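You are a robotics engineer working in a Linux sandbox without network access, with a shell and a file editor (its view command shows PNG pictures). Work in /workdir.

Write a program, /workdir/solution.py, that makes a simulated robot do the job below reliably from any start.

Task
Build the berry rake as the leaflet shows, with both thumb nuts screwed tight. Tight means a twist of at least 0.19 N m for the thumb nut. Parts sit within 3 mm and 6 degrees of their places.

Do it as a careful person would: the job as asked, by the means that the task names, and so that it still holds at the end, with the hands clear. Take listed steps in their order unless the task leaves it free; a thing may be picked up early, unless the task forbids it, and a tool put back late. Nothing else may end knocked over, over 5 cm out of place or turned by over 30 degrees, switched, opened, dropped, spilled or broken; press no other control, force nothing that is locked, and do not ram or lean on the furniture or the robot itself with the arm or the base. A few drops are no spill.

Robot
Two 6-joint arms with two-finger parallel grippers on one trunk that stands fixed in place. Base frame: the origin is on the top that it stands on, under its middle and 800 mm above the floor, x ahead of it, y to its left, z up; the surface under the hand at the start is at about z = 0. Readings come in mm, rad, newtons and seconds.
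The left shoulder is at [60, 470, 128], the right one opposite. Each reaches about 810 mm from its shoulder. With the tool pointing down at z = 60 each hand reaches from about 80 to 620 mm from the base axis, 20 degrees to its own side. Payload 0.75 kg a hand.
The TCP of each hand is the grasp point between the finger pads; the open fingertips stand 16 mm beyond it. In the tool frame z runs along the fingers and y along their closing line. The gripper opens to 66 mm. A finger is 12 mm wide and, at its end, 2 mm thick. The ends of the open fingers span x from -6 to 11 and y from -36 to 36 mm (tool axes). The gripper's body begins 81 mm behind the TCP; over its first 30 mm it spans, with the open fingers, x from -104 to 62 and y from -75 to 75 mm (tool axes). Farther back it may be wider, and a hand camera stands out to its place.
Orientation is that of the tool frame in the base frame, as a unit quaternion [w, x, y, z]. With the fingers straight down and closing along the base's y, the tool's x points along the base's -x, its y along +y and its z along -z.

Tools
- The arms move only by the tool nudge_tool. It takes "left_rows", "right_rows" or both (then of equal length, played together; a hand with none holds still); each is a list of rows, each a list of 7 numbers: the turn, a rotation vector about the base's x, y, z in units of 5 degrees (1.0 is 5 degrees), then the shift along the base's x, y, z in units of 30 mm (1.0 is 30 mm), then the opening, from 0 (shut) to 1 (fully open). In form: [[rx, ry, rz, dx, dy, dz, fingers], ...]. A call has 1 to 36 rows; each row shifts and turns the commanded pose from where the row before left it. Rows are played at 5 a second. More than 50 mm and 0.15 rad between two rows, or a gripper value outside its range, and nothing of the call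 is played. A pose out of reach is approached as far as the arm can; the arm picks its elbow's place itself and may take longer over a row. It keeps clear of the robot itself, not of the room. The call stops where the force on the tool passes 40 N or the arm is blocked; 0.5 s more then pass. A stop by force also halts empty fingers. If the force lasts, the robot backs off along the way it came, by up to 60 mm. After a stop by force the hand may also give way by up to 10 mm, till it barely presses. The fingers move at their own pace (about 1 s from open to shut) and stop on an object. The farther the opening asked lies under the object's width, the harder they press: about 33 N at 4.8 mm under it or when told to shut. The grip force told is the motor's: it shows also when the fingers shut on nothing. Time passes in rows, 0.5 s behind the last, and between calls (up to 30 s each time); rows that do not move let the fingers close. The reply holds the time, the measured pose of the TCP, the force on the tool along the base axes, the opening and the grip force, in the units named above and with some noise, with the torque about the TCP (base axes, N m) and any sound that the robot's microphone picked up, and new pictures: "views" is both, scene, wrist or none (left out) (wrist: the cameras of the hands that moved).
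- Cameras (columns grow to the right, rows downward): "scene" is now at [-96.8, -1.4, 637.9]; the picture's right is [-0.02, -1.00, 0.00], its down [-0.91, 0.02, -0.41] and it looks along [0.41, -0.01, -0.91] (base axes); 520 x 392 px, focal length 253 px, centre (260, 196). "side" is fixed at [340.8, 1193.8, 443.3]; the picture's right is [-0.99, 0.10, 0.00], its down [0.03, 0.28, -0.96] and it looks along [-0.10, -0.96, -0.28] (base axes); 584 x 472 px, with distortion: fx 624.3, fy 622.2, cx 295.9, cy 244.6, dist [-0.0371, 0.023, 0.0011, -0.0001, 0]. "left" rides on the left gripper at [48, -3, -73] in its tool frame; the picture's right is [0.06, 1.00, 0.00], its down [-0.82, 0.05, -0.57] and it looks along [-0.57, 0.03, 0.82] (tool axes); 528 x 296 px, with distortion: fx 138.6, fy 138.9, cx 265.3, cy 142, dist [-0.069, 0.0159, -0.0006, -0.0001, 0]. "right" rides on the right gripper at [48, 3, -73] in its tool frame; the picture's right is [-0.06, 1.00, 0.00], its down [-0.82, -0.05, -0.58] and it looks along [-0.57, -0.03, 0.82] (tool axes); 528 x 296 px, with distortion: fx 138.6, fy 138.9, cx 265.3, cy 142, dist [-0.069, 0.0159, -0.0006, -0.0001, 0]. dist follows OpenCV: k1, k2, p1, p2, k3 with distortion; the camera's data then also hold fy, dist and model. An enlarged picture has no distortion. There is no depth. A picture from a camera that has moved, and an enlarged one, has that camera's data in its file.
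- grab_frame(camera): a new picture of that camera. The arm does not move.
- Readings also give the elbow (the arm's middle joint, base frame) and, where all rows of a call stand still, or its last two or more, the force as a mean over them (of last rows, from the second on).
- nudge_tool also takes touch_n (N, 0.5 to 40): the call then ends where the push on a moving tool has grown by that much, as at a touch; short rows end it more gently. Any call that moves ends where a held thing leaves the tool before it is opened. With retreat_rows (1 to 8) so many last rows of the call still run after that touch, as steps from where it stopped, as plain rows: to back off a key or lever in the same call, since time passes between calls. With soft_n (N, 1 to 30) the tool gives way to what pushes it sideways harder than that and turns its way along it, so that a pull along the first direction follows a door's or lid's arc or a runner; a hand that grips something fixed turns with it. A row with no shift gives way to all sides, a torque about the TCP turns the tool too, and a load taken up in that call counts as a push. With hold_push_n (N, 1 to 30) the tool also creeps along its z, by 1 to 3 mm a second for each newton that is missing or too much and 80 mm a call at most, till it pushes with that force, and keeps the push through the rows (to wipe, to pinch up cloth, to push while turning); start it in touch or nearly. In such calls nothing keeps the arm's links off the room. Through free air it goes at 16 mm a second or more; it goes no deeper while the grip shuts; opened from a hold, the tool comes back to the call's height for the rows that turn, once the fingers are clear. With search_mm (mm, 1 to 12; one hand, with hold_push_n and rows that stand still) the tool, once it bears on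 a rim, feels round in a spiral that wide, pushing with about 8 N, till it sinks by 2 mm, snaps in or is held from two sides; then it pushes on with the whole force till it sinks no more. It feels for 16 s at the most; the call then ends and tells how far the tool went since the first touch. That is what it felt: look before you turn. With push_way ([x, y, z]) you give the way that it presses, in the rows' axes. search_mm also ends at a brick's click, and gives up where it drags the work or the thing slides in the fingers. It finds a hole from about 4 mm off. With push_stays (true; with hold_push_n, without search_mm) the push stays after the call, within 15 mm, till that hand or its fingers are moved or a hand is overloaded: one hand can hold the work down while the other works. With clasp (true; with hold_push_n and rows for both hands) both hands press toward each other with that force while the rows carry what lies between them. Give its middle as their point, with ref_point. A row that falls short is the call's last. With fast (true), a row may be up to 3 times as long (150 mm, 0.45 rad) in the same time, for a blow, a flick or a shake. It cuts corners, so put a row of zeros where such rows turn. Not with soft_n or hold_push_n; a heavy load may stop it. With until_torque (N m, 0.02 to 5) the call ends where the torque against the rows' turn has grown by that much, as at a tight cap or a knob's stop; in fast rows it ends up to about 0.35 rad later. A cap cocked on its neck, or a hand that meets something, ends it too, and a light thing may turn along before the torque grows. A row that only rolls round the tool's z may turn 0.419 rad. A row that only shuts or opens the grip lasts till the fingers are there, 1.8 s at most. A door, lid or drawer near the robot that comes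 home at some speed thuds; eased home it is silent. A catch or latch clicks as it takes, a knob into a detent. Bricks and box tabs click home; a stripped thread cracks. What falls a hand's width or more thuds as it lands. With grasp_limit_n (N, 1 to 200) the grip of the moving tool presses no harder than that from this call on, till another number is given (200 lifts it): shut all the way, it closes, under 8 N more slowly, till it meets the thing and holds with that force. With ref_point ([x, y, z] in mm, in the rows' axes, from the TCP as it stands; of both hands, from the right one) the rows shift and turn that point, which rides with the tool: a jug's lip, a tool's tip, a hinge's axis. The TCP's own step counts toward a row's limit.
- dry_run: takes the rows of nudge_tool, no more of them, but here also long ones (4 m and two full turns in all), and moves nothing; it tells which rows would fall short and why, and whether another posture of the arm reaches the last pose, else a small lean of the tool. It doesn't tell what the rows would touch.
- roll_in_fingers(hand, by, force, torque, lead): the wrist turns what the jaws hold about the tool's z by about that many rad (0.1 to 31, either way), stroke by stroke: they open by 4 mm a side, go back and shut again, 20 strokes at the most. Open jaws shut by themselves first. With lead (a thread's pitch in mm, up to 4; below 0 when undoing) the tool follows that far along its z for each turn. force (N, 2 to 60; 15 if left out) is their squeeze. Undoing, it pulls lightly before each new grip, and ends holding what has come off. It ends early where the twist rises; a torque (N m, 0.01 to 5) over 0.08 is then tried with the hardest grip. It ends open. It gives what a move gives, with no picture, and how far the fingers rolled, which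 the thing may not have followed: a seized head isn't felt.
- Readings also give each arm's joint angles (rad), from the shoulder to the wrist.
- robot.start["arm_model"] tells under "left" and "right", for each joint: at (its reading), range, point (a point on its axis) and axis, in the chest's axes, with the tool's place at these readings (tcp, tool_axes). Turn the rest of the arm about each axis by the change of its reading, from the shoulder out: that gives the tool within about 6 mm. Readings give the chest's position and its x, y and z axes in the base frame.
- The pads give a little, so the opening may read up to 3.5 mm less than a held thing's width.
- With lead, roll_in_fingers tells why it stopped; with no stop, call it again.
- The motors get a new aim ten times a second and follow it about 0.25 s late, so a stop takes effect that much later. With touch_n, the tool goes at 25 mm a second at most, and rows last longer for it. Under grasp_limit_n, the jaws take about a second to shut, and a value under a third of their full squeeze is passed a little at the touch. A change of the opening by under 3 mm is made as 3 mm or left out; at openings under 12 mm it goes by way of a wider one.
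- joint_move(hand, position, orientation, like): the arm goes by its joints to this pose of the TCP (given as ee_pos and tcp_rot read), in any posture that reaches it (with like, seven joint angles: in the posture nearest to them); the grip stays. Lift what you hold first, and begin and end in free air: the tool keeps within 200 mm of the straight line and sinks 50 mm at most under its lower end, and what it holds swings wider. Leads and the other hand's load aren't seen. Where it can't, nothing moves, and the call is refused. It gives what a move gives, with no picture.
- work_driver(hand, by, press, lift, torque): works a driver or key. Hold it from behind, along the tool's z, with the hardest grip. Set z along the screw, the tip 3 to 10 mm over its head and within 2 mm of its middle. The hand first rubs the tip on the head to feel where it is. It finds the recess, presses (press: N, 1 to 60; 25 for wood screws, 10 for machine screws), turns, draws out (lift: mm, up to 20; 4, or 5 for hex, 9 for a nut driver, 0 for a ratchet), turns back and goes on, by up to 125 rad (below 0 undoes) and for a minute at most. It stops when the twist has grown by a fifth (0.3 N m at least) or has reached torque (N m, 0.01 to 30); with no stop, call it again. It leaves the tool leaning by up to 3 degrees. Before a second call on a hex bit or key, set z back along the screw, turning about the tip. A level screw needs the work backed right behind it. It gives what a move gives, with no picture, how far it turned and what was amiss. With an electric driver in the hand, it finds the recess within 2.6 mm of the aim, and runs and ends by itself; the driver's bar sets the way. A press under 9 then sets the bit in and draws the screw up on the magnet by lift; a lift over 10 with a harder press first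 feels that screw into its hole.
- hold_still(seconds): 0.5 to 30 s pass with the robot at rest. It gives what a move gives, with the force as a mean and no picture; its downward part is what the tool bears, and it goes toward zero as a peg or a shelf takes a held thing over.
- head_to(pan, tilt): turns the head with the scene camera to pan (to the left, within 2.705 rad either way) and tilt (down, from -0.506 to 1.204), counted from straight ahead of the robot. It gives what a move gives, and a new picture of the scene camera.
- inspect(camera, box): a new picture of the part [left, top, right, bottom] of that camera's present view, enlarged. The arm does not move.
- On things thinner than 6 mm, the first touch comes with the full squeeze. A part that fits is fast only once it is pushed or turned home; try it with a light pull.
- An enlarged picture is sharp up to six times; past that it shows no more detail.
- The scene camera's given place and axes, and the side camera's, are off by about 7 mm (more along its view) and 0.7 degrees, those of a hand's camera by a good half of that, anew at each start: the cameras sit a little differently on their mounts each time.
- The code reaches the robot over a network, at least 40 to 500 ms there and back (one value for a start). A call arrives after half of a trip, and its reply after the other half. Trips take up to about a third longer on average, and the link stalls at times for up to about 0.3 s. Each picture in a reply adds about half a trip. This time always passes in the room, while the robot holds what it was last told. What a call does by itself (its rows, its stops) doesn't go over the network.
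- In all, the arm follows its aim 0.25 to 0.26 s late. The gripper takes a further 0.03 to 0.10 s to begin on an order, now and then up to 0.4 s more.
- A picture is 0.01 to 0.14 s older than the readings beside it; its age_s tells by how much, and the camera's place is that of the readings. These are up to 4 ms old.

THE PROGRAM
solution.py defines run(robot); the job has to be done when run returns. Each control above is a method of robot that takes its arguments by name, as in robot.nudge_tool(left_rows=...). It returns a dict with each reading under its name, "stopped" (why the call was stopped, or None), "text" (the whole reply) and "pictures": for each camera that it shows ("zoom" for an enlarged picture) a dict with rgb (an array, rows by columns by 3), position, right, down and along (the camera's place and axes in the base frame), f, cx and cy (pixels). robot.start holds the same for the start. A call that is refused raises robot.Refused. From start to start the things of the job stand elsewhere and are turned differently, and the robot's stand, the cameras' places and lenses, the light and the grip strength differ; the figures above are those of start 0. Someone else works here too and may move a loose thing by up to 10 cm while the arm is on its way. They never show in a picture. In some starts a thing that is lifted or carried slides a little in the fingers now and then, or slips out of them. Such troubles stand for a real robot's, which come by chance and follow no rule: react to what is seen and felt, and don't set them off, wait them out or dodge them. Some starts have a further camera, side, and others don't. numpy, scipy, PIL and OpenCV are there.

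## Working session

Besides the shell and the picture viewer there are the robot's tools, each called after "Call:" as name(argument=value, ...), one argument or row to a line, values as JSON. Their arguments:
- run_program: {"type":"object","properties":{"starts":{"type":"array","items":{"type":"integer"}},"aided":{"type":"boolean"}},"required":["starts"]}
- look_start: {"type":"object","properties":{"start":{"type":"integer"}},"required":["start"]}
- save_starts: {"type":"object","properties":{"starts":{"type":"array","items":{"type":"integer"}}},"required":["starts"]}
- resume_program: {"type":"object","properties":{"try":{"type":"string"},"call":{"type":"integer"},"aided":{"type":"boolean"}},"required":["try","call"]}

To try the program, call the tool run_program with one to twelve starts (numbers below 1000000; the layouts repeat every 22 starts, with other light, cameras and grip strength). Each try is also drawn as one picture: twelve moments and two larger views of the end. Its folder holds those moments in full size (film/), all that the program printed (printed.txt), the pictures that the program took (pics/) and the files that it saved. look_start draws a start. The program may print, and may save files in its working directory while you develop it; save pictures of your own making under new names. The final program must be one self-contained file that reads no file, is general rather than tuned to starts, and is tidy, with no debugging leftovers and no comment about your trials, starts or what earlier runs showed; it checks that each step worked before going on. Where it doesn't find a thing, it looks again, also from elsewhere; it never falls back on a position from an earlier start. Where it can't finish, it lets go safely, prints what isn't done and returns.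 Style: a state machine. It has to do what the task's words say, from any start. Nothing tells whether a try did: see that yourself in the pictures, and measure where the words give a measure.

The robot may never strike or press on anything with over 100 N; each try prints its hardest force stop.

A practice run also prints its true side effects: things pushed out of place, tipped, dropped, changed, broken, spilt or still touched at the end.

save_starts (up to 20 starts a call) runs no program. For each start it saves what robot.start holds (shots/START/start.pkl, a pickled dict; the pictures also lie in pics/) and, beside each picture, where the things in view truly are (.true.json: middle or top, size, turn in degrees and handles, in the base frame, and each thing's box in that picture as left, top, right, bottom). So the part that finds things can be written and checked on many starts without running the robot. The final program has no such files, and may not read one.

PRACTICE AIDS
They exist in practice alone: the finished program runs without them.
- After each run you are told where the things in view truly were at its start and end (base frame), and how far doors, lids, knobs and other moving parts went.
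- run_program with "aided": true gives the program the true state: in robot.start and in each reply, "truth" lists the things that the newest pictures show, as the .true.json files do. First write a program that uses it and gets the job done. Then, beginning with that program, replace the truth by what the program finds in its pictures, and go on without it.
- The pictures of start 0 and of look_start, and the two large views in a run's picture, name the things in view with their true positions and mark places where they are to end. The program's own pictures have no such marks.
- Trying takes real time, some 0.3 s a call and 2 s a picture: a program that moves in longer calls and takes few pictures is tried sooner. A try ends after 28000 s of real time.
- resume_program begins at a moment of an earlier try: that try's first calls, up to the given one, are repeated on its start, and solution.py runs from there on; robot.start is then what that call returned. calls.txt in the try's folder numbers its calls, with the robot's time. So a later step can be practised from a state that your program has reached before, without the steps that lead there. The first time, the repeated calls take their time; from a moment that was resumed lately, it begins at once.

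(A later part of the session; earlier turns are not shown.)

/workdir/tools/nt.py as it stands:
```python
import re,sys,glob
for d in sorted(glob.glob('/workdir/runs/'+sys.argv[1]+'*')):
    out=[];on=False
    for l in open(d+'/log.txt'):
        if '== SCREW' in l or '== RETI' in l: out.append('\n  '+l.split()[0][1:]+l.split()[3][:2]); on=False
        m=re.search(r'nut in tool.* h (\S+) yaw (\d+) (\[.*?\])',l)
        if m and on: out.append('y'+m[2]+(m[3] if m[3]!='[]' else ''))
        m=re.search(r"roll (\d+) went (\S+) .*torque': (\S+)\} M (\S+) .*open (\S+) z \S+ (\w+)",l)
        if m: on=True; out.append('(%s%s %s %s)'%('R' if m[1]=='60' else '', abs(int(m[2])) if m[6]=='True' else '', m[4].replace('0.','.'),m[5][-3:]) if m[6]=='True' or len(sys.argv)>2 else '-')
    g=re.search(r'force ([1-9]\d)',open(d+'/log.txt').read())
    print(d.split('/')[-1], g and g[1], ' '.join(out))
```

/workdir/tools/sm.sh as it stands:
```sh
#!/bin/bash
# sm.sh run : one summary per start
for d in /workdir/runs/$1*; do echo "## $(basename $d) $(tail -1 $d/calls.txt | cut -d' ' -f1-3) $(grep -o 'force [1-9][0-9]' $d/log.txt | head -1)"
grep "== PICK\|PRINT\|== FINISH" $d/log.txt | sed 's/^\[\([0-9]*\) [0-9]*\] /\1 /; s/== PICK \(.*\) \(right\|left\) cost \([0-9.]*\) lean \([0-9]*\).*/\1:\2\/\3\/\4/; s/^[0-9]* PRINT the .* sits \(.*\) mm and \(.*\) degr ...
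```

Call:
run_program(
  starts=[85,86,87,88,89,90,91,92,93,94,95,96],
)

```text
start 85: the program ran to its end; ended at 1149 s after 899 calls; force stops 0; side effects: none; picture: runs/039_start85/film.png
truly, at the start (base frame, mm): steel comb middle [263.0, -105.0, 20.0], turned -90.0 degrees; red side middle [383.0, -15.0, 41.0], turned -90.0 degrees; red side middle [328.0, -15.0, 41.0], turned -90.0 degrees; blue gate middle [223.0, -405.0, 30.0], turned -90.0 degrees; top board middle [363.0, -427.0, 28.0], turned -90.0 degrees; rake handle middle [346.0, -555.0, 42.0], turned 0.0 degrees; thumb nut middle [302.0, 136.0, 8.0], turned 45.0 degrees; thumb nut middle [293.0, 0.0, 21.0], turned -62.0 degrees; berry rake leaflet middle [525.0, -355.0, 133.0], turned -90.0 degrees; measuring jug middle [475.0, 440.0, 73.0], turned 0.0 degrees; ball of twine middle [321.0, 335.0, 35.0], turned -89.0 degrees; small spray bottle trigger middle [280.0, -714.0, 180.0], turned to -0.0 degrees (shut 0.0, open 20.0); potting scoop middle [220.0, 407.0, 21.0], turned -95.0 degrees; plant label middle [328.0, 435.0, 1.0], turned -90.0 degrees; small spray bottle middle [270.0, -685.0, 112.0], turned 110.0 degrees; rake body middle [330.0, -255.0, 62.0], turned -90.0 degrees
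truly, at the end (base frame, mm): steel comb middle [241.0, -250.0, 30.0], turned -94.0 degrees; red side middle [291.0, -187.0, 51.0], turned -4.0 degrees; red side middle [283.0, -318.0, 51.0], turned -4.0 degrees; blue gate middle [298.0, -253.0, 60.0], turned -94.0 degrees; top board middle [319.0, -255.0, 84.0], turned -93.0 degrees; rake handle middle [334.0, -256.0, 118.0], turned -93.0 degrees; thumb nut middle [337.0, -206.0, 103.0], turned -113.0 degrees; thumb nut middle [331.0, -306.0, 102.0], turned 66.0 degrees; small spray bottle trigger middle [280.0, -714.0, 180.0], turned to -0.0 degrees (shut 0.0, open 20.0); potting scoop middle [220.0, 407.0, 21.0], turned -95.0 degrees; small spray bottle middle [270.0, -685.0, 112.0], turned 110.0 degrees; ball of twine middle [321.0, 335.0, 35.0], turned -89.0 degrees; plant label middle [328.0, 435.0, 1.0], turned -90.0 degrees; measuring jug middle [475.0, 440.0, 73.0], turned 0.0 degrees; rake body middle [319.0, -255.0, 62.0], turned -94.0 degrees; rake parts board middle [298.0, -255.0, 15.0], turned -90.0 degrees
truly, parts that move: small spray bottle trigger turns from 0 (shut) to 20 (open) degrees: -0 at the start, -0 to -0 on the way, -0 at the end
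[899] the rake is built and both nuts are tight

start 86: the program ran to its end; ended at 1132 s after 930 calls; force stops 0; side effects: none; picture: runs/039_start86/film.png
truly, at the start (base frame, mm): steel comb middle [263.0, -5.0, 20.0], turned -90.0 degrees; red side middle [383.0, 85.0, 41.0], turned -90.0 degrees; red side middle [328.0, 85.0, 41.0], turned -90.0 degrees; blue gate middle [223.0, -305.0, 30.0], turned -90.0 degrees; top board middle [363.0, -327.0, 28.0], turned -90.0 degrees; rake handle middle [346.0, -455.0, 42.0], turned 0.0 degrees; thumb nut middle [138.0, 60.0, 8.0], turned 107.0 degrees; thumb nut middle [220.0, 127.0, 21.0], turned 93.0 degrees; pouch top middle [519.0, 243.0, 127.0]; rake body middle [330.0, -155.0, 62.0], turned -90.0 degrees; rake parts board middle [298.0, -155.0, 15.0], turned -90.0 degrees; mycorrhizae pouch middle [459.0, 278.0, 54.0], turned -121.0 degrees; worm castings sack middle [643.0, 129.0, 106.0], turned -125.0 degrees; berry rake leaflet middle [525.0, -255.0, 133.0], turned -90.0 degrees; sack top middle [704.0, 105.0, 332.0]; small spray bottle trigger middle [280.0, -614.0, 180.0], turned to -0.0 degrees (shut 0.0, open 20.0)
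truly, at the end (base frame, mm): steel comb middle [249.0, -137.0, 30.0], turned -97.0 degrees; red side middle [303.0, -78.0, 51.0], turned -7.0 degrees; red side middle [287.0, -208.0, 51.0], turned -7.0 degrees; blue gate middle [305.0, -145.0, 60.0], turned -97.0 degrees; top board middle [327.0, -146.0, 84.0], turned -97.0 degrees; rake handle middle [342.0, -149.0, 118.0], turned -97.0 degrees; thumb nut middle [335.0, -198.0, 102.0], turned -180.0 degrees; thumb nut middle [348.0, -99.0, 103.0], turned -80.0 degrees; small spray bottle trigger middle [280.0, -614.0, 180.0], turned to -0.0 degrees (shut 0.0, open 20.0); small spray bottle middle [270.0, -585.0, 112.0], turned 110.0 degrees; ball of twine middle [322.0, 441.0, 35.0], turned -86.0 degrees; potting scoop middle [224.0, 548.0, 21.0], turned -86.0 degrees; plant label middle [328.0, 535.0, 1.0], turned -90.0 degrees; measuring jug middle [475.0, 540.0, 73.0], turned 0.0 degrees; mycorrhizae pouch middle [459.0, 278.0, 54.0], turned -121.0 degrees; pouch top middle [519.0, 243.0, 127.0]
truly, parts that move: small spray bottle trigger turns from 0 (shut) to 20 (open) degrees: -0 at the start, -0 to -0 on the way, -0 at the end
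[930] the rake is built and both nuts are tight

start 87: the program ran to its end; ended at 1700 s after 1044 calls; force stops 0; side effects: none; picture: runs/039_start87/film.png
truly, at the start (base frame, mm): steel comb middle [263.0, -105.0, 20.0], turned -90.0 degrees; red side middle [383.0, -15.0, 41.0], turned -90.0 degrees; red side middle [328.0, -15.0, 41.0], turned -90.0 degrees; blue gate middle [223.0, -405.0, 30.0], turned -90.0 degrees; top board middle [363.0, -427.0, 28.0], turned -90.0 degrees; rake handle middle [346.0, -555.0, 42.0], turned 0.0 degrees; thumb nut middle [268.0, 17.0, 21.0], turned -141.0 degrees; thumb nut middle [208.0, -2.0, 21.0], turned -11.0 degrees; measuring jug middle [475.0, 440.0, 73.0], turned 0.0 degrees; ball of twine middle [332.0, 348.0, 35.0], turned -96.0 degrees; rake body middle [330.0, -255.0, 62.0], turned -90.0 degrees; plant label middle [328.0, 435.0, 1.0], turned -90.0 degrees; berry rake leaflet middle [525.0, -355.0, 133.0], turned -90.0 degrees; rake parts board middle [298.0, -255.0, 15.0], turned -90.0 degrees; potting scoop middle [214.0, 326.0, 21.0], turned -79.0 degrees; small spray bottle trigger middle [280.0, -714.0, 180.0], turned to -0.0 degrees (shut 0.0, open 20.0)
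truly, at the end (base frame, mm): steel comb middle [246.0, -208.0, 30.0], turned -117.0 degrees; red side middle [317.0, -170.0, 51.0], turned -26.0 degrees; red side middle [258.0, -287.0, 51.0], turned -27.0 degrees; blue gate middle [298.0, -233.0, 60.0], turned -117.0 degrees; top board middle [316.0, -244.0, 84.0], turned -116.0 degrees; rake handle middle [330.0, -250.0, 118.0], turned -116.0 degrees; thumb nut middle [352.0, -205.0, 103.0], turned -97.0 degrees; thumb nut middle [307.0, -295.0, 102.0], turned 126.0 degrees; small spray bottle middle [270.0, -685.0, 112.0], turned 110.0 degrees; potting scoop middle [214.0, 326.0, 21.0], turned -79.0 degrees; ball of twine middle [332.0, 348.0, 35.0], turned -96.0 degrees; plant label middle [328.0, 435.0, 1.0], turned -90.0 degrees; measuring jug middle [475.0, 440.0, 73.0], turned 0.0 degrees; rake body middle [316.0, -243.0, 62.0], turned -117.0 degrees; rake parts board middle [298.0, -255.0, 15.0], turned -90.0 degrees; grow bag rim middle [129.0, 836.0, 193.0]
truly, parts that move: small spray bottle trigger turns from 0 (shut) to 20 (open) degrees: -0 at the start, -0 to -0 on the way, -0 at the end
[1044] the rake is built and both nuts are tight

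start 88: the program ran to its end; ended at 1750 s after 1072 calls; force stops 0; side effects: none; picture: runs/039_start88/film.png
truly, at the start (base frame, mm): steel comb middle [224.0, 170.0, 20.0], turned -94.0 degrees; red side middle [383.0, 185.0, 41.0], turned -90.0 degrees; red side middle [328.0, 185.0, 41.0], turned -90.0 degrees; blue gate middle [223.0, -205.0, 30.0], turned -90.0 degrees; top board middle [363.0, -227.0, 28.0], turned -90.0 degrees; rake handle middle [346.0, -355.0, 42.0], turned 0.0 degrees; thumb nut middle [233.0, -68.0, 21.0], turned 179.0 degrees; thumb nut middle [264.0, 350.0, 8.0], turned -109.0 degrees; rake body middle [330.0, -55.0, 62.0], turned -90.0 degrees; rake parts board middle [298.0, -55.0, 15.0], turned -90.0 degrees; berry rake leaflet middle [525.0, -155.0, 133.0], turned -90.0 degrees; pouch top middle [519.0, 343.0, 127.0]; mycorrhizae pouch middle [459.0, 378.0, 54.0], turned -121.0 degrees; small spray bottle middle [270.0, -485.0, 112.0], turned 110.0 degrees; worm castings sack middle [643.0, 229.0, 106.0], turned -125.0 degrees; sack top middle [704.0, 205.0, 332.0]
truly, at the end (base frame, mm): steel comb middle [251.0, -32.0, 30.0], turned -97.0 degrees; red side middle [305.0, 27.0, 51.0], turned -7.0 degrees; red side middle [288.0, -102.0, 51.0], turned -7.0 degrees; blue gate middle [307.0, -39.0, 60.0], turned -97.0 degrees; top board middle [328.0, -41.0, 84.0], turned -97.0 degrees; rake handle middle [343.0, -43.0, 118.0], turned -97.0 degrees; thumb nut middle [336.0, -93.0, 102.0], turned -155.0 degrees; thumb nut middle [349.0, 6.0, 103.0], turned -69.0 degrees; small spray bottle trigger middle [280.0, -514.0, 180.0], turned to -0.0 degrees (shut 0.0, open 20.0); small spray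 bottle middle [270.0, -485.0, 112.0], turned 110.0 degrees; ball of twine middle [333.0, 534.0, 35.0], turned -90.0 degrees; potting scoop middle [211.0, 609.0, 21.0], turned -82.0 degrees; mycorrhizae pouch middle [459.0, 378.0, 54.0], turned -121.0 degrees; plant label middle [328.0, 635.0, 1.0], turned -90.0 degrees; pouch top middle [519.0, 343.0, 127.0]; measuring jug middle [475.0, 640.0, 73.0], turned 0.0 degrees
truly, parts that move: small spray bottle trigger turns from 0 (shut) to 20 (open) degrees: -0 at the start, -0 to -0 on the way, -0 at the end
[1072] the rake is built and both nuts are tight

start 89: the program ran to its end; ended at 1344 s after 1017 calls; force stops 0; side effects: none; picture: runs/039_start89/film.png
truly, at the start (base frame, mm): steel comb middle [227.0, -75.0, 20.0], turned -90.0 degrees; red side middle [383.0, -15.0, 41.0], turned -90.0 degrees; red side middle [328.0, -15.0, 41.0], turned -90.0 degrees; blue gate middle [223.0, -405.0, 30.0], turned -90.0 degrees; top board middle [363.0, -427.0, 28.0], turned -90.0 degrees; rake handle middle [346.0, -555.0, 42.0], turned 0.0 degrees; thumb nut middle [263.0, 126.0, 8.0], turned 93.0 degrees; thumb nut middle [287.0, 8.0, 21.0], turned -174.0 degrees; measuring jug middle [475.0, 440.0, 73.0], turned 0.0 degrees; berry rake leaflet middle [525.0, -355.0, 133.0], turned -90.0 degrees; rake body middle [330.0, -255.0, 62.0], turned -90.0 degrees; plant label middle [328.0, 435.0, 1.0], turned -90.0 degrees; ball of twine middle [326.0, 346.0, 35.0], turned -88.0 degrees; rake parts board middle [298.0, -255.0, 15.0], turned -90.0 degrees; dry leaf middle [426.0, 639.0, 2.0], turned -48.0 degrees; potting scoop middle [215.0, 364.0, 21.0], turned -91.0 degrees
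truly, at the end (base frame, mm): steel comb middle [242.0, -247.0, 30.0], turned -95.0 degrees; red side middle [293.0, -186.0, 51.0], turned -4.0 degrees; red side middle [283.0, -316.0, 51.0], turned -4.0 degrees; blue gate middle [300.0, -251.0, 60.0], turned -95.0 degrees; top board middle [320.0, -253.0, 84.0], turned -94.0 degrees; rake handle middle [335.0, -254.0, 118.0], turned -94.0 degrees; thumb nut middle [338.0, -205.0, 103.0], turned -75.0 degrees; thumb nut middle [331.0, -304.0, 102.0], turned 31.0 degrees; small spray bottle middle [270.0, -685.0, 112.0], turned 110.0 degrees; potting scoop middle [215.0, 364.0, 21.0], turned -91.0 degrees; ball of twine middle [326.0, 346.0, 35.0], turned -88.0 degrees; plant label middle [328.0, 435.0, 1.0], turned -90.0 degrees; measuring jug middle [475.0, 440.0, 73.0], turned 0.0 degrees; rake body middle [320.0, -253.0, 62.0], turned -94.0 degrees; rake parts board middle [298.0, -255.0, 15.0], turned -90.0 degrees; grow bag rim middle [129.0, 836.0, 193.0]
[1017] the rake is built and both nuts are tight

start 90: the program ran to its end; ended at 1319 s after 1018 calls; force stops 0; side effects: none; picture: runs/039_start90/film.png
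truly, at the start (base frame, mm): steel comb middle [263.0, 45.0, 20.0], turned -90.0 degrees; red side middle [383.0, 135.0, 41.0], turned -90.0 degrees; red side middle [328.0, 135.0, 41.0], turned -90.0 degrees; blue gate middle [223.0, -255.0, 30.0], turned -90.0 degrees; top board middle [363.0, -277.0, 28.0], turned -90.0 degrees; rake handle middle [346.0, -405.0, 42.0], turned 0.0 degrees; thumb nut middle [169.0, 158.0, 8.0], turned -155.0 degrees; thumb nut middle [318.0, 278.0, 8.0], turned -63.0 degrees; rake body middle [330.0, -105.0, 62.0], turned -90.0 degrees; pouch top middle [519.0, 293.0, 127.0]; rake parts board middle [298.0, -105.0, 15.0], turned -90.0 degrees; mycorrhizae pouch middle [459.0, 328.0, 54.0], turned -121.0 degrees; berry rake leaflet middle [525.0, -205.0, 133.0], turned -90.0 degrees; worm castings sack middle [643.0, 179.0, 106.0], turned -125.0 degrees; ball of twine middle [335.0, 480.0, 35.0], turned -90.0 degrees; sack top middle [704.0, 155.0, 332.0]
truly, at the end (base frame, mm): steel comb middle [244.0, -94.0, 30.0], turned -96.0 degrees; red side middle [297.0, -33.0, 51.0], turned -6.0 degrees; red side middle [283.0, -163.0, 51.0], turned -6.0 degrees; blue gate middle [301.0, -102.0, 60.0], turned -96.0 degrees; top board middle [322.0, -101.0, 84.0], turned -95.0 degrees; rake handle middle [338.0, -103.0, 118.0], turned -95.0 degrees; thumb nut middle [332.0, -153.0, 102.0], turned -114.0 degrees; thumb nut middle [342.0, -54.0, 103.0], turned 81.0 degrees; small spray bottle trigger middle [280.0, -564.0, 180.0], turned to -0.0 degrees (shut 0.0, open 20.0); small spray bottle middle [270.0, -535.0, 112.0], turned 110.0 degrees; potting scoop middle [218.0, 455.0, 21.0], turned -94.0 degrees; ball of twine middle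 [335.0, 480.0, 35.0], turned -90.0 degrees; plant label middle [328.0, 585.0, 1.0], turned -90.0 degrees; measuring jug middle [475.0, 590.0, 73.0], turned 0.0 degrees; mycorrhizae pouch middle [459.0, 328.0, 54.0], turned -121.0 degrees; pouch top middle [519.0, 293.0, 127.0]
truly, parts that move: small spray bottle trigger turns from 0 (shut) to 20 (open) degrees: -0 at the start, -0 to -0 on the way, -0 at the end
[1018] the rake is built and both nuts are tight

start 91: the program ran to its end; ended at 1501 s after 1187 calls; force stops 0; side effects: none; picture: runs/039_start91/film.png
truly, at the start (base frame, mm): steel comb middle [216.0, 124.0, 20.0], turned 98.0 degrees; red side middle [383.0, 185.0, 41.0], turned -90.0 degrees; red side middle [328.0, 185.0, 41.0], turned -90.0 degrees; blue gate middle [223.0, -205.0, 30.0], turned -90.0 degrees; top board middle [363.0, -227.0, 28.0], turned -90.0 degrees; rake handle middle [346.0, -355.0, 42.0], turned 0.0 degrees; thumb nut middle [249.0, 288.0, 21.0], turned -153.0 degrees; thumb nut middle [245.0, 345.0, 8.0], turned 45.0 degrees; rake body middle [330.0, -55.0, 62.0], turned -90.0 degrees; rake parts board middle [298.0, -55.0, 15.0], turned -90.0 degrees; berry rake leaflet middle [525.0, -155.0, 133.0], turned -90.0 degrees; pouch top middle [519.0, 343.0, 127.0]; mycorrhizae pouch middle [459.0, 378.0, 54.0], turned -121.0 degrees; worm castings sack middle [643.0, 229.0, 106.0], turned -125.0 degrees; sack top middle [704.0, 205.0, 332.0]; ball of twine middle [316.0, 535.0, 35.0], turned -95.0 degrees
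truly, at the end (base frame, mm): steel comb middle [253.0, -27.0, 30.0], turned -97.0 degrees; red side middle [306.0, 33.0, 51.0], turned -7.0 degrees; red side middle [289.0, -97.0, 51.0], turned -7.0 degrees; blue gate middle [308.0, -35.0, 60.0], turned -98.0 degrees; top board middle [331.0, -37.0, 84.0], turned -97.0 degrees; rake handle middle [345.0, -38.0, 118.0], turned -97.0 degrees; thumb nut middle [351.0, 11.0, 103.0], turned -101.0 degrees; thumb nut middle [338.0, -88.0, 102.0], turned 174.0 degrees; small spray bottle trigger middle [280.0, -514.0, 180.0], turned to -0.0 degrees (shut 0.0, open 20.0); small spray bottle middle [270.0, -485.0, 112.0], turned 110.0 degrees; ball of twine middle [316.0, 535.0, 35.0], turned -95.0 degrees; potting scoop middle [212.0, 636.0, 21.0], turned -93.0 degrees; mycorrhizae pouch middle [459.0, 378.0, 54.0], turned -121.0 degrees; plant label middle [328.0, 635.0, 1.0], turned -90.0 degrees; pouch top middle [519.0, 343.0, 127.0]; measuring jug middle [475.0, 640.0, 73.0], turned 0.0 degrees
truly, parts that move: small spray bottle trigger turns from 0 (shut) to 20 (open) degrees: -0 at the start, -0 to -0 on the way, -0 at the end
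[1187] the rake is built and both nuts are tight

start 92: the program ran to its end; ended at 1427 s after 1103 calls; force stops 0; side effects: none; picture: runs/039_start92/film.png
truly, at the start (base frame, mm): steel comb middle [263.0, 95.0, 20.0], turned -90.0 degrees; red side middle [383.0, 185.0, 41.0], turned -90.0 degrees; red side middle [328.0, 185.0, 41.0], turned -90.0 degrees; blue gate middle [223.0, -205.0, 30.0], turned -90.0 degrees; top board middle [363.0, -227.0, 28.0], turned -90.0 degrees; rake handle middle [346.0, -355.0, 42.0], turned 0.0 degrees; thumb nut middle [160.0, 129.0, 8.0], turned 149.0 degrees; thumb nut middle [278.0, 242.0, 21.0], turned -70.0 degrees; rake body middle [330.0, -55.0, 62.0], turned -90.0 degrees; rake parts board middle [298.0, -55.0, 15.0], turned -90.0 degrees; berry rake leaflet middle [525.0, -155.0, 133.0], turned -90.0 degrees; pouch top middle [519.0, 343.0, 127.0]; mycorrhizae pouch middle [459.0, 378.0, 54.0], turned -121.0 degrees; worm castings sack middle [643.0, 229.0, 106.0], turned -125.0 degrees; sack top middle [704.0, 205.0, 332.0]; small spray bottle middle [270.0, -485.0, 112.0], turned 110.0 degrees
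truly, at the end (base frame, mm): steel comb middle [250.0, -40.0, 30.0], turned -94.0 degrees; red side middle [301.0, 22.0, 51.0], turned -4.0 degrees; red side middle [290.0, -109.0, 51.0], turned -4.0 degrees; blue gate middle [307.0, -45.0, 60.0], turned -94.0 degrees; top board middle [328.0, -46.0, 84.0], turned -95.0 degrees; rake handle middle [343.0, -47.0, 118.0], turned -94.0 degrees; thumb nut middle [346.0, 2.0, 103.0], turned 23.0 degrees; thumb nut middle [339.0, -97.0, 102.0], turned -91.0 degrees; small spray bottle middle [270.0, -485.0, 112.0], turned 110.0 degrees; potting scoop middle [231.0, 488.0, 21.0], turned -85.0 degrees; ball of twine middle [335.0, 530.0, 35.0], turned -90.0 degrees; mycorrhizae pouch middle [459.0, 378.0, 54.0], turned -121.0 degrees; plant label middle [328.0, 635.0, 1.0], turned -90.0 degrees; pouch top middle [519.0, 343.0, 127.0]; measuring jug middle [475.0, 640.0, 73.0], turned 0.0 degrees; measuring spoon middle [510.0, 506.0, 4.0], turned -25.0 degrees
truly, parts that move: small spray bottle trigger turns from 0 (shut) to 20 (open) degrees: -0 at the start, -0 to -0 on the way, -0 at the end
[1103] the rake is built and both nuts are tight

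start 93: the program ran to its end; ended at 1155 s after 903 calls; force stops 0; side effects: none; picture: runs/039_start93/film.png
truly, at the start (base frame, mm): steel comb middle [236.0, -4.0, 20.0], turned -10.0 degrees; red side middle [383.0, 85.0, 41.0], turned -90.0 degrees; red side middle [328.0, 85.0, 41.0], turned -90.0 degrees; blue gate middle [223.0, -305.0, 30.0], turned -90.0 degrees; top board middle [363.0, -327.0, 28.0], turned -90.0 degrees; rake handle middle [346.0, -455.0, 42.0], turned 0.0 degrees; thumb nut middle [174.0, 114.0, 11.0], turned 175.0 degrees; thumb nut middle [128.0, 72.0, 8.0], turned 140.0 degrees; berry rake leaflet middle [525.0, -255.0, 133.0], turned -90.0 degrees; rake body middle [331.0, -155.0, 62.0], turned -90.0 degrees; rake parts board middle [298.0, -155.0, 15.0], turned -90.0 degrees; pouch top middle [519.0, 243.0, 127.0]; mycorrhizae pouch middle [459.0, 278.0, 54.0], turned -121.0 degrees; worm castings sack middle [643.0, 129.0, 106.0], turned -125.0 degrees; small spray bottle middle [270.0, -585.0, 112.0], turned 110.0 degrees; sack top middle [704.0, 105.0, 332.0]
truly, at the end (base frame, mm): steel comb middle [248.0, -148.0, 30.0], turned -94.0 degrees; red side middle [299.0, -85.0, 51.0], turned -4.0 degrees; red side middle [290.0, -216.0, 51.0], turned -4.0 degrees; blue gate middle [305.0, -152.0, 60.0], turned 86.0 degrees; top board middle [326.0, -153.0, 84.0], turned -94.0 degrees; rake handle middle [342.0, -153.0, 118.0], turned -93.0 degrees; thumb nut middle [345.0, -104.0, 103.0], turned -127.0 degrees; thumb nut middle [338.0, -203.0, 102.0], turned -80.0 degrees; small spray bottle middle [270.0, -585.0, 112.0], turned 110.0 degrees; potting scoop middle [222.0, 462.0, 21.0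], turned -90.0 degrees; ball of twine middle [314.0, 433.0, 35.0], turned -94.0 degrees; plant label middle [328.0, 535.0, 1.0], turned -90.0 degrees; measuring jug middle [475.0, 540.0, 73.0], turned 0.0 degrees; mycorrhizae pouch middle [459.0, 278.0, 54.0], turned -121.0 degrees; pouch top middle [519.0, 243.0, 127.0]; berry rake leaflet middle [525.0, -255.0, 133.0], turned -90.0 degrees
truly, parts that move: small spray bottle trigger turns from 0 (shut) to 20 (open) degrees: -0 at the start, -0 to -0 on the way, -0 at the end
[903] the rake is built and both nuts are tight

start 94: the program ran to its end; ended at 1355 s after 1113 calls; force stops 0; side effects: none; picture: runs/039_start94/film.png
truly, at the start (base frame, mm): steel comb middle [150.0, 203.0, 12.0], turned -92.0 degrees; red side middle [383.0, 185.0, 41.0], turned -90.0 degrees; red side middle [328.0, 185.0, 41.0], turned -90.0 degrees; blue gate middle [223.0, -205.0, 30.0], turned -90.0 degrees; top board middle [363.0, -227.0, 28.0], turned -90.0 degrees; rake handle middle [346.0, -355.0, 42.0], turned 0.0 degrees; thumb nut middle [271.0, 293.0, 21.0], turned -51.0 degrees; thumb nut middle [278.0, 99.0, 21.0], turned 29.0 degrees; rake body middle [330.0, -55.0, 62.0], turned -90.0 degrees; rake parts board middle [298.0, -55.0, 15.0], turned -90.0 degrees; berry rake leaflet middle [525.0, -155.0, 133.0], turned -90.0 degrees; pouch top middle [519.0, 343.0, 127.0]; mycorrhizae pouch middle [459.0, 378.0, 54.0], turned -121.0 degrees; ball of twine middle [316.0, 525.0, 35.0], turned -93.0 degrees; worm castings sack middle [643.0, 229.0, 106.0], turned -125.0 degrees; sack top middle [704.0, 205.0, 332.0]
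truly, at the end (base frame, mm): steel comb middle [248.0, -18.0, 30.0], turned -108.0 degrees; red side middle [312.0, 31.0, 51.0], turned -18.0 degrees; red side middle [271.0, -94.0, 51.0], turned -18.0 degrees; blue gate middle [302.0, -35.0, 60.0], turned -108.0 degrees; top board middle [322.0, -41.0, 84.0], turned -108.0 degrees; rake handle middle [337.0, -46.0, 118.0], turned -108.0 degrees; thumb nut middle [320.0, -94.0, 102.0], turned -131.0 degrees; thumb nut middle [352.0, 1.0, 103.0], turned 128.0 degrees; small spray bottle middle [270.0, -485.0, 112.0], turned 110.0 degrees; ball of twine middle [316.0, 525.0, 35.0], turned -93.0 degrees; potting scoop middle [209.0, 598.0, 21.0], turned -92.0 degrees; mycorrhizae pouch middle [459.0, 378.0, 54.0], turned -121.0 degrees; plant label middle [325.0, 625.0, 1.0], turned -92.0 degrees; pouch top middle [519.0, 343.0, 127.0]; measuring jug middle [475.0, 640.0, 73.0], turned 0.0 degrees; measuring spoon middle [510.0, 506.0, 4.0], turned -25.0 degrees
truly, parts that move: small spray bottle trigger turns from 0 (shut) to 20 (open) degrees: -0 at the start, -0 to -0 on the way, -0 at the end
[1113] the rake is built and both nuts are tight

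start 95: the program ran to its end; ended at 1355 s after 992 calls; force stops 0; side effects: none; picture: runs/039_start95/film.png
truly, at the start (base frame, mm): steel comb middle [245.0, 39.0, 20.0], turned 10.0 degrees; red side middle [383.0, 85.0, 41.0], turned -90.0 degrees; red side middle [328.0, 85.0, 41.0], turned -90.0 degrees; blue gate middle [223.0, -305.0, 30.0], turned -90.0 degrees; top board middle [363.0, -327.0, 28.0], turned -90.0 degrees; rake handle middle [346.0, -455.0, 42.0], turned 0.0 degrees; thumb nut middle [154.0, 89.0, 8.0], turned 137.0 degrees; thumb nut middle [283.0, 171.0, 21.0], turned -5.0 degrees; rake body middle [331.0, -155.0, 62.0], turned -90.0 degrees; rake parts board middle [298.0, -155.0, 15.0], turned -90.0 degrees; pouch top middle [519.0, 243.0, 127.0]; berry rake leaflet middle [525.0, -255.0, 133.0], turned -90.0 degrees; mycorrhizae pouch middle [459.0, 278.0, 54.0], turned -121.0 degrees; worm castings sack middle [643.0, 129.0, 106.0], turned -125.0 degrees; sack top middle [704.0, 105.0, 332.0]; ball of twine middle [331.0, 440.0, 35.0], turned -93.0 degrees
truly, at the end (base frame, mm): steel comb middle [248.0, -143.0, 30.0], turned -97.0 degrees; red side middle [302.0, -83.0, 51.0], turned -7.0 degrees; red side middle [286.0, -213.0, 51.0], turned -7.0 degrees; blue gate middle [305.0, -149.0, 60.0], turned -97.0 degrees; top board middle [325.0, -153.0, 84.0], turned -96.0 degrees; rake handle middle [341.0, -153.0, 118.0], turned -97.0 degrees; thumb nut middle [334.0, -203.0, 102.0], turned -125.0 degrees; thumb nut middle [347.0, -104.0, 103.0], turned -135.0 degrees; small spray bottle middle [270.0, -585.0, 112.0], turned 110.0 degrees; potting scoop middle [229.0, 423.0, 21.0], turned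 -93.0 degrees; ball of twine middle [331.0, 440.0, 35.0], turned -93.0 degrees; plant label middle [328.0, 535.0, 1.0], turned -90.0 degrees; measuring jug middle [475.0, 540.0, 73.0], turned 0.0 degrees; mycorrhizae pouch middle [459.0, 278.0, 54.0], turned -121.0 degrees; pouch top middle [519.0, 243.0, 127.0]; berry rake leaflet middle [525.0, -255.0, 133.0], turned -90.0 degrees
truly, parts that move: small spray bottle trigger turns from 0 (shut) to 20 (open) degrees: -0 at the start, -0 to -0 on the way, -0 at the end
[992] the rake is built and both nuts are tight

start 96: the program ran to its end; ended at 1254 s after 971 calls; force stops 0; side effects: none; picture: runs/039_start96/film.png
truly, at the start (base frame, mm): steel comb middle [238.0, 2.0, 20.0], turned 109.0 degrees; red side middle [383.0, 85.0, 41.0], turned -90.0 degrees; red side middle [328.0, 85.0, 41.0], turned -90.0 degrees; blue gate middle [223.0, -305.0, 30.0], turned -90.0 degrees; top board middle [363.0, -327.0, 28.0], turned -90.0 degrees; rake handle middle [346.0, -455.0, 42.0], turned 0.0 degrees; thumb nut middle [287.0, 158.0, 21.0], turned 81.0 degrees; thumb nut middle [265.0, 251.0, 8.0], turned 29.0 degrees; pouch top middle [519.0, 243.0, 127.0]; rake body middle [330.0, -155.0, 62.0], turned -90.0 degrees; rake parts board middle [298.0, -155.0, 15.0], turned -90.0 degrees; mycorrhizae pouch middle [459.0, 278.0, 54.0], turned -121.0 degrees; berry rake leaflet middle [525.0, -255.0, 133.0], turned -90.0 degrees; worm castings sack middle [643.0, 129.0, 106.0], turned -125.0 degrees; sack top middle [704.0, 105.0, 332.0]; ball of twine middle [335.0, 430.0, 35.0], turned -90.0 degrees
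truly, at the end (base frame, mm): steel comb middle [248.0, -134.0, 30.0], turned -100.0 degrees; red side middle [305.0, -78.0, 51.0], turned -10.0 degrees; red side middle [282.0, -207.0, 51.0], turned -10.0 degrees; blue gate middle [305.0, -145.0, 60.0], turned -100.0 degrees; top board middle [325.0, -148.0, 84.0], turned -99.0 degrees; rake handle middle [341.0, -150.0, 118.0], turned -100.0 degrees; thumb nut middle [331.0, -200.0, 102.0], turned -93.0 degrees; thumb nut middle [348.0, -101.0, 103.0], turned -136.0 degrees; small spray bottle middle [270.0, -585.0, 112.0], turned 110.0 degrees; potting scoop middle [224.0, 532.0, 21.0], turned -95.0 degrees; ball of twine middle [335.0, 430.0, 35.0], turned -90.0 degrees; plant label middle [328.0, 535.0, 1.0], turned -90.0 degrees; measuring jug middle [475.0, 540.0, 73.0], turned 0.0 degrees; mycorrhizae pouch middle [459.0, 278.0, 54.0], turned -121.0 degrees; pouch top middle [519.0, 243.0, 127.0]; berry rake leaflet middle [525.0, -255.0, 133.0], turned -90.0 degrees
truly, parts that move: small spray bottle trigger turns from 0 (shut) to 20 (open) degrees: -0 at the start, -0 to -0 on the way, -0 at the end
[971] the rake is built and both nuts are tight
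```

```bash
cd /workdir && ls runs | tail -3 && tools/sm.sh 039 | sed 's/the right arm was stopped: stopped in row \([0-9]*\) ([a-z ]*): the held thing left the tool; the commanded pose is now the measured one/LEFT\1/g; s/the left arm was stopped: stopped in row \([0-9]*\) ([a-z ]*): the held thing left the tool; the commanded pose is now the measured one/LEFT\1/g; s/[0-9]* == FINISH.*//'
```

```text
039_start94
039_start95
039_start96
## 039_start85 899 1149.3 s force 33
74 comb:R/2.7/15 (0.9,0.2) 130 near side:R/0.2/0 (0.6,0.4) 183 far side:R/1.4/0 (1.3,0.5) 229 gate:R (1.0,0.2) 269 top:R/3.8/0 (1.0,0.1) 315 handle:R (0.3,0.3) 363 nut:R/5.1/0 (0.5,0.1) 613 tight-0.1 617 nut:L/5.6/0 647 nut:R/4.3/0 (1.2,0.1) 876 tight0.6 
## 039_start86 930 1132.3 s force 33
76 comb:R/2.9/15 (0.9,0.7) 133 near side:R/3.4/15 (0.3,0.6) 178 far side:L/4.9/30 (0.6,0.3) 222 gate:R (1.4,0.5) 269 top:R/3.8/0 (0.7,0.3) 312 handle:R (1.0,0.4) 360 nut:R/5.6/0 (0.8,0.2) 616 tight-0.0 620 nut:L/4.9/0 654 nut:R/4.5/0 (0.9,0.2) 905 tight0.4 
## 039_start87 1044 1700.0 s force 33
76 comb:R/2.8/15 (0.8,0.7) 129 near side:R/0.2/0 (0.5,0.3) 179 far side:R/1.4/0 199 !!slid far side [ -0. -12.   0.  -1.  -0.   1.] 205 !!slid far side [ -0. -21.  -0.  -1.  -0.  -1.] 218 !!fit: the far side does not go in 246 !!slid far side [-0. 26. -0.  1. -0. -1.] (1.0,0.6) 293 gate:R (1.1,0.3) 335 top:R/3.8/0 (0.7,0.4) 375 handle:R (0.3,0.1) 444 nut:R/4.9/0 (0.7,0.2) 715 tight-0.2 718 nut:R/4.7/0 721 !!pick: the nut is not where it was 730 nut:R/4.5/0 (1.2,0.1) 1020 tight0.6 
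## 039_start88 1072 1749.9 s force 34
75 nut:R/4.9/0 109 comb:L/1.6/15 (1.5,0.8) 157 near side:L (0.8,0.5) 211 near side:R/0.7/0 (1.2,0.4) 260 far side:L 270 !!slid far side [ 0. -2.  0. -2.  0.  4.] (0.8,0.5) 311 gate:R (0.6,0.2) 360 top:R/3.8/0 (0.3,0.4) 408 handle:R/0.1/0 (1.6,0.3) 448 nut:R/5.5/0 (1.0,0.1) 719 tight0.5 723 nut:L/6.2/0 (0.9,0.3) 1049 tight0.4 
## 039_start89 1017 1343.9 s force 30
75 comb:R/0.1/0 (0.9,0.5) 126 near side:R/0.2/0 (0.8,0.6) 176 far side:R/1.4/0 193 !!slid far side [  0. -12.   0.  -3.  -0.   3.] 199 !!slid far side [  0. -16.  -0.   1.   0.  -1.] 238 !!fit: the far side does not go in 269 !!slid far side [-0. 26. -0. -2. -0.  0.] (0.6,0.3) 306 gate:R (0.8,0.3) 346 top:R/3.8/0 364 !!slid top [-0.  0. -0. -0.  0.  5.] (0.3,0.2) 397 handle:R (1.1,0.4) 447 nut:R/5.0/0 (0.8,0.2) 704 tight0.2 707 nut:L/5.8/0 741 nut:R/5.1/0 (0.9,0.1) 991 tight0.5 
## 039_start90 1018 1319.3 s force 33
77 comb:R/3.2/15 (1.2,0.8) 130 near side:L/1.8/0 144 !!slid near side [ 0. -2. -0. -4.  0.  6.] (1.2,0.5) 212 near side:R (1.2,0.3) 261 far side:L/1.7/0 275 !!slid far side [-0. -3.  0. -6.  1.  8.] (0.9,0.4) 303 gate:R (2.4,0.5) 341 top:R/3.8/0 (0.8,0.1) 383 handle:R (0.6,0.5) 438 nut:L/5.0/0 466 nut:R/3.5/0 (0.7,0.0) 708 tight-0.1 712 nut:L/5.1/0 715 !!pick: the nut is not where it was 723 nut:L/5.0/0 748 nut:R/3.5/0 (0.9,0.1) 994 tight0.4 
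## 039_start91 1187 1500.5 s force 20
76 comb:L/1.7/15 89 !!pick: the comb is not where it was 100 comb:L/1.7/15 (0.4,0.3) 160 near side:L (0.8,0.3) 212 near side:R/0.1/0 234 !!slid near side [-0.  3.  0.  0. -0.  3.] (0.6,0.4) 269 far side:L (0.8,0.5) 325 gate:R (1.5,0.6) 375 top:R/3.8/0 (0.8,0.4) 425 handle:R 441 !!slid handle [ 4. -0.  0. -0. -0.  2.] (0.2,0.6) 473 nut:L/5.0/0 488 !!slid nut [-0.  2.  0. -0. -0.  3.] 500 nut:R/5.5/0 (0.8,0.4) 794 tight-0.0 798 nut:L/5.8/0 (0.9,0.3) 1108 tight0.2 
## 039_start92 1103 1426.7 s force 33
77 comb:R/3.3/15 (1.1,0.2) 144 near side:L (0.4,0.4) 192 near side:R/0.4/0 (0.8,0.7) 243 far side:L (0.9,0.4) 305 gate:R (0.5,0.2) 345 top:R/3.8/0 (1.0,0.5) 397 handle:R (0.4,0.1) 445 nut:L/4.9/0 472 nut:R/5.4/0 (0.5,0.1) 731 tight0.0 735 nut:L/6.3/0 756 !!slid nut [-0.  3.  0.  0.  0.  3.] (0.7,0.1) 1079 tight0.1 
## 039_start93 903 1154.7 s force 33
76 comb:R/0.1/0 (0.9,0.4) 127 near side:R/3.4/15 (0.4,0.4) 172 far side:L/4.8/30 (0.5,0.4) 227 gate:R/0.4/0 (0.7,0.4) 268 top:R/3.8/0 (0.5,0.3) 310 handle:R (0.4,0.2) 360 nut:R/5.2/0 (0.7,0.1) 609 tight-0.1 612 nut:L/11.2/0 637 nut:R/4.3/0 (0.9,0.2) 879 tight0.1 
## 039_start94 1113 1355.3 s force 22
77 comb:L/2.3/15 (0.9,0.7) 129 near side:L (0.6,0.3) 181 near side:R/0.4/0 (1.1,0.2) 242 far side:L (0.9,0.6) 295 gate:R (0.5,0.2) 351 top:R/3.8/0 (0.8,0.2) 401 handle:R (0.7,0.2) 488 nut:L/4.9/0 514 nut:R/6.6/0 (0.9,0.1) 794 tight0.1 798 nut:L/6.1/0 (0.8,0.3) 968 !!screw: the fingers did not get round the nut 1088 tight0.1 
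## 039_start95 992 1354.6 s force 28
76 comb:R/1.9/0 (1.4,0.4) 133 near side:R/3.6/15 (0.3,0.4) 192 far side:L/4.6/30 (0.9,0.3) 252 gate:R (0.9,0.3) 292 top:R/3.8/0 (0.8,0.4) 339 handle:R (0.5,0.3) 390 nut:R/6.3/0 (0.6,0.1) 663 tight0.0 667 nut:L/5.1/0 704 nut:R/3.8/0 (1.0,0.1) 955 tight0.4 
## 039_start96 971 1253.5 s force 33
77 comb:R/0.2/0 (1.1,0.8) 125 near side:R/3.4/15 (0.2,0.5) 178 far side:L/4.7/30 (0.3,0.3) 245 gate:R (0.9,0.2) 288 top:R/3.8/0 (0.3,0.4) 329 handle:R (0.7,0.3) 397 nut:L/5.1/0 423 nut:R/3.8/0 434 !!pick: LEFT7 442 nut:R/4.7/0 (1.0,0.2) 686 tight0.3 689 nut:L/5.2/0 718 nut:R/3.5/0 (1.3,0.3) 947 tight0.9 
```

```bash
cd /workdir && python3 tools/nt.py 039 | cut -c1-420
```

```text
039_start85 33 
  409SC (R55 -.07 4.4) y7 - y22 - y7 (13 -.2 4.4) y29 (3 -.01 4.1) 
  690SC (R40 -.2 4.8) y7 (12 -.14 4.4) y27 (2 -.05 4.4) 
  876RE (6 -.01 4.4)
039_start86 33 
  396SC (R11 -.15 4.8) y6 - y21 - y7 - y25 (3 -.01 4.3) y25 (3 .02 4.1) 
  695SC (R12 -.24 4.5) y23 (12 -.05 4.1) y13 - y2 (2 -.27 4.5) 
  905RE (2 -.16 4.5)
039_start87 33 
  489SC (R59 .06 4.8) y22 - y6 - y21 (15 .02 4.1) y7 - y27 - y20 (4 .05 4.1) 
  809SC (R36 -.23 4.8) y23 - y11 (4 -.05 4.1) y9 (10 -.12 4.5) 
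  1020RE (6 .01 4.1)
039_start88 34 
  486SC (R15 -.18 4.1) y16 - y2 - y19 - y7 - y26 (5 -.23 4.1) y23 (6 -.11 4.3) 
  759SC (R12 -.1 4.4) y23 (10 -.07 4.1) y13 (2 -.11 4.1) 
  1049RE (5 -.08 4.3)
039_start89 30 
  484SC (R59 -.1 4.4) y6 - y23 - y9 - y29 - y24 (5 .03 4.3) y22 (2 .0 4.3) 
  776SC (R14 -.18 4.8) y23 (11 -.12 4.4) y14 - y8 - y5 (5 -.04 4.4) 
  991RE (5 -.06 4.3)
039_start90 33 
  502SC (R22 -.15 4.2) y9 - y25 - y11 (5 -.01 4.2) y7 (5 -.1 4.5) 
  787SC (R12 -.15 4.5) y25 (12 -.2 4.2) y16 (6 -.19 4.2) 
  994RE (10 -.07 4.2)
039_start91 20 
  569SC (R19 -.1 4.6) y8 - y24 - y12 - y4 (8 .02 4.6) y1 (6 -.17 4.6) 
  846SC (R31 -.18 4.4) y27 - y17 - y13 (4 -.01 4.4) y11 (2 -.14 4.6) 
  1108RE - y26 - y24 - y21 - y18 (6 -.15 4.6)
039_start92 33 
  515SC (R14 -.15 4.8) y5 - y21 - y6 (7 -.12 4.1) y1 - y20 (3 -.02 4.4) 
  802SC (R20 -.24 4.8) y28 - y14 (3 -.3 4.1) y12 (2 -.16 4.4) 
  1079RE (2 -.03 4.1)
039_start93 33 
  400SC (R14 -.13 4.6) y8 - y23 - y7 (7 -.15 4.3) y2 (2 -.02 4.3) 
  681SC (R19 -.19 4.9) y28 - y14 (2 -.03 4.3) y12 (1 -.26 4.3) 
  879RE (4 -.05 4.3)
039_start94 22 
  559SC (R5 -.23 4.5) y0 - y18 - y6 - y30 - y26 (7 .0 4.5) y24 (5 -.02 4.5) 
  837SC 
  973SC (R58 -.21 4.5) y17 (6 -.1 4.5) y14 (7 -.1 4.5) 
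  1088RE (5 -.03 4.5)
039_start95 28 
  440SC (R30 -.17 4.4) y1 - y19 - y6 - y25 (6 -.02 4.6) y24 (6 -.04 4.6) 
  744SC (R10 -.13 4.4) y22 - y11 (7 -.08 4.6) y8 (5 -.13 4.4) 
  955RE - y19 (4 -.04 4.4)
039_start96 33 
  481SC (R57 -.12 4.8) y13 - y29 - y13 (12 -.13 4.3) y3 (4 -.24 4.3) 
  758SC (R15 -.11 4.3) y25 (12 -.18 4.3) y14 (7 -.03 4.3) 
  947RE (11 .01 4.2)
```

```bash
cd /workdir && ls && wc -l src/*.py && cat build.sh && ls runs | tail -20 && cat tools/lg.sh tools/sm.sh
```

```text
build.sh
dev
old
pics
runs
shots
solution.py
src
start0
tools
   200 src/10_geom.py
   281 src/20_vision.py
   142 src/25_parts.py
   210 src/30_kinds.py
   341 src/40_arm.py
   207 src/50_head.py
   219 src/60_plan.py
   547 src/70_hand.py
   347 src/80_job.py
  2494 total
#!/bin/bash
# usage: build.sh [extra dev files]
cd /workdir; cat src/*.py "$@" > solution.py; python3 -c "import ast;ast.parse(open('solution.py').read())"
037_start75
037_start77
037_start78
037_start82
038_start74
038_start75
038_start78
038_start81
039_start85
039_start86
039_start87
039_start88
039_start89
039_start90
039_start91
039_start92
039_start93
039_start94
039_start95
039_start96
#!/bin/bash
# lg.sh run [from-pattern] : compact log
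sed -n "/${2:-.}/,\$p" /workdir/runs/$1*/log.txt | grep -v "confirm\|CHOOSE\|LOCATE\|== PLAN" | sed 's/match /m/; s/\.jpg//; s/  */ /g; s/\[ /[/g; s/^\[\([0-9]*\) [0-9]*\]/\1/; s/ fit f/ f/; s/sight_//' | cut -c1-${W:-130}
#!/bin/bash
# sm.sh run : one summary per start
for d in /workdir/runs/$1*; do echo "## $(basename $d) $(tail -1 $d/calls.txt | cut -d' ' -f1-3) $(grep -o 'force [1-9][0-9]' $d/log.txt | head -1)"
grep "== PICK\|PRINT\|== FINISH" $d/log.txt | sed 's/^\[\([0-9]*\) [0-9]*\] /\1 /; s/== PICK \(.*\) \(right\|left\) cost \([0-9.]*\) lean \([0-9]*\).*/\1:\2\/\3\/\4/; s/^[0-9]* PRINT the .* sits \(.*\) mm and \(.*\) degrees.*/(\1,\2)/; s/PRINT the \(.*\) nut is \(tight\|down\), \(.*\) mm.*/\2\3/; s/PRINT /!!/; s/:right/:R/; s/:left/:L/; s/\/0.0\/0$//; s/first //; s/second //' | tr '\n' ' '; echo; done
```

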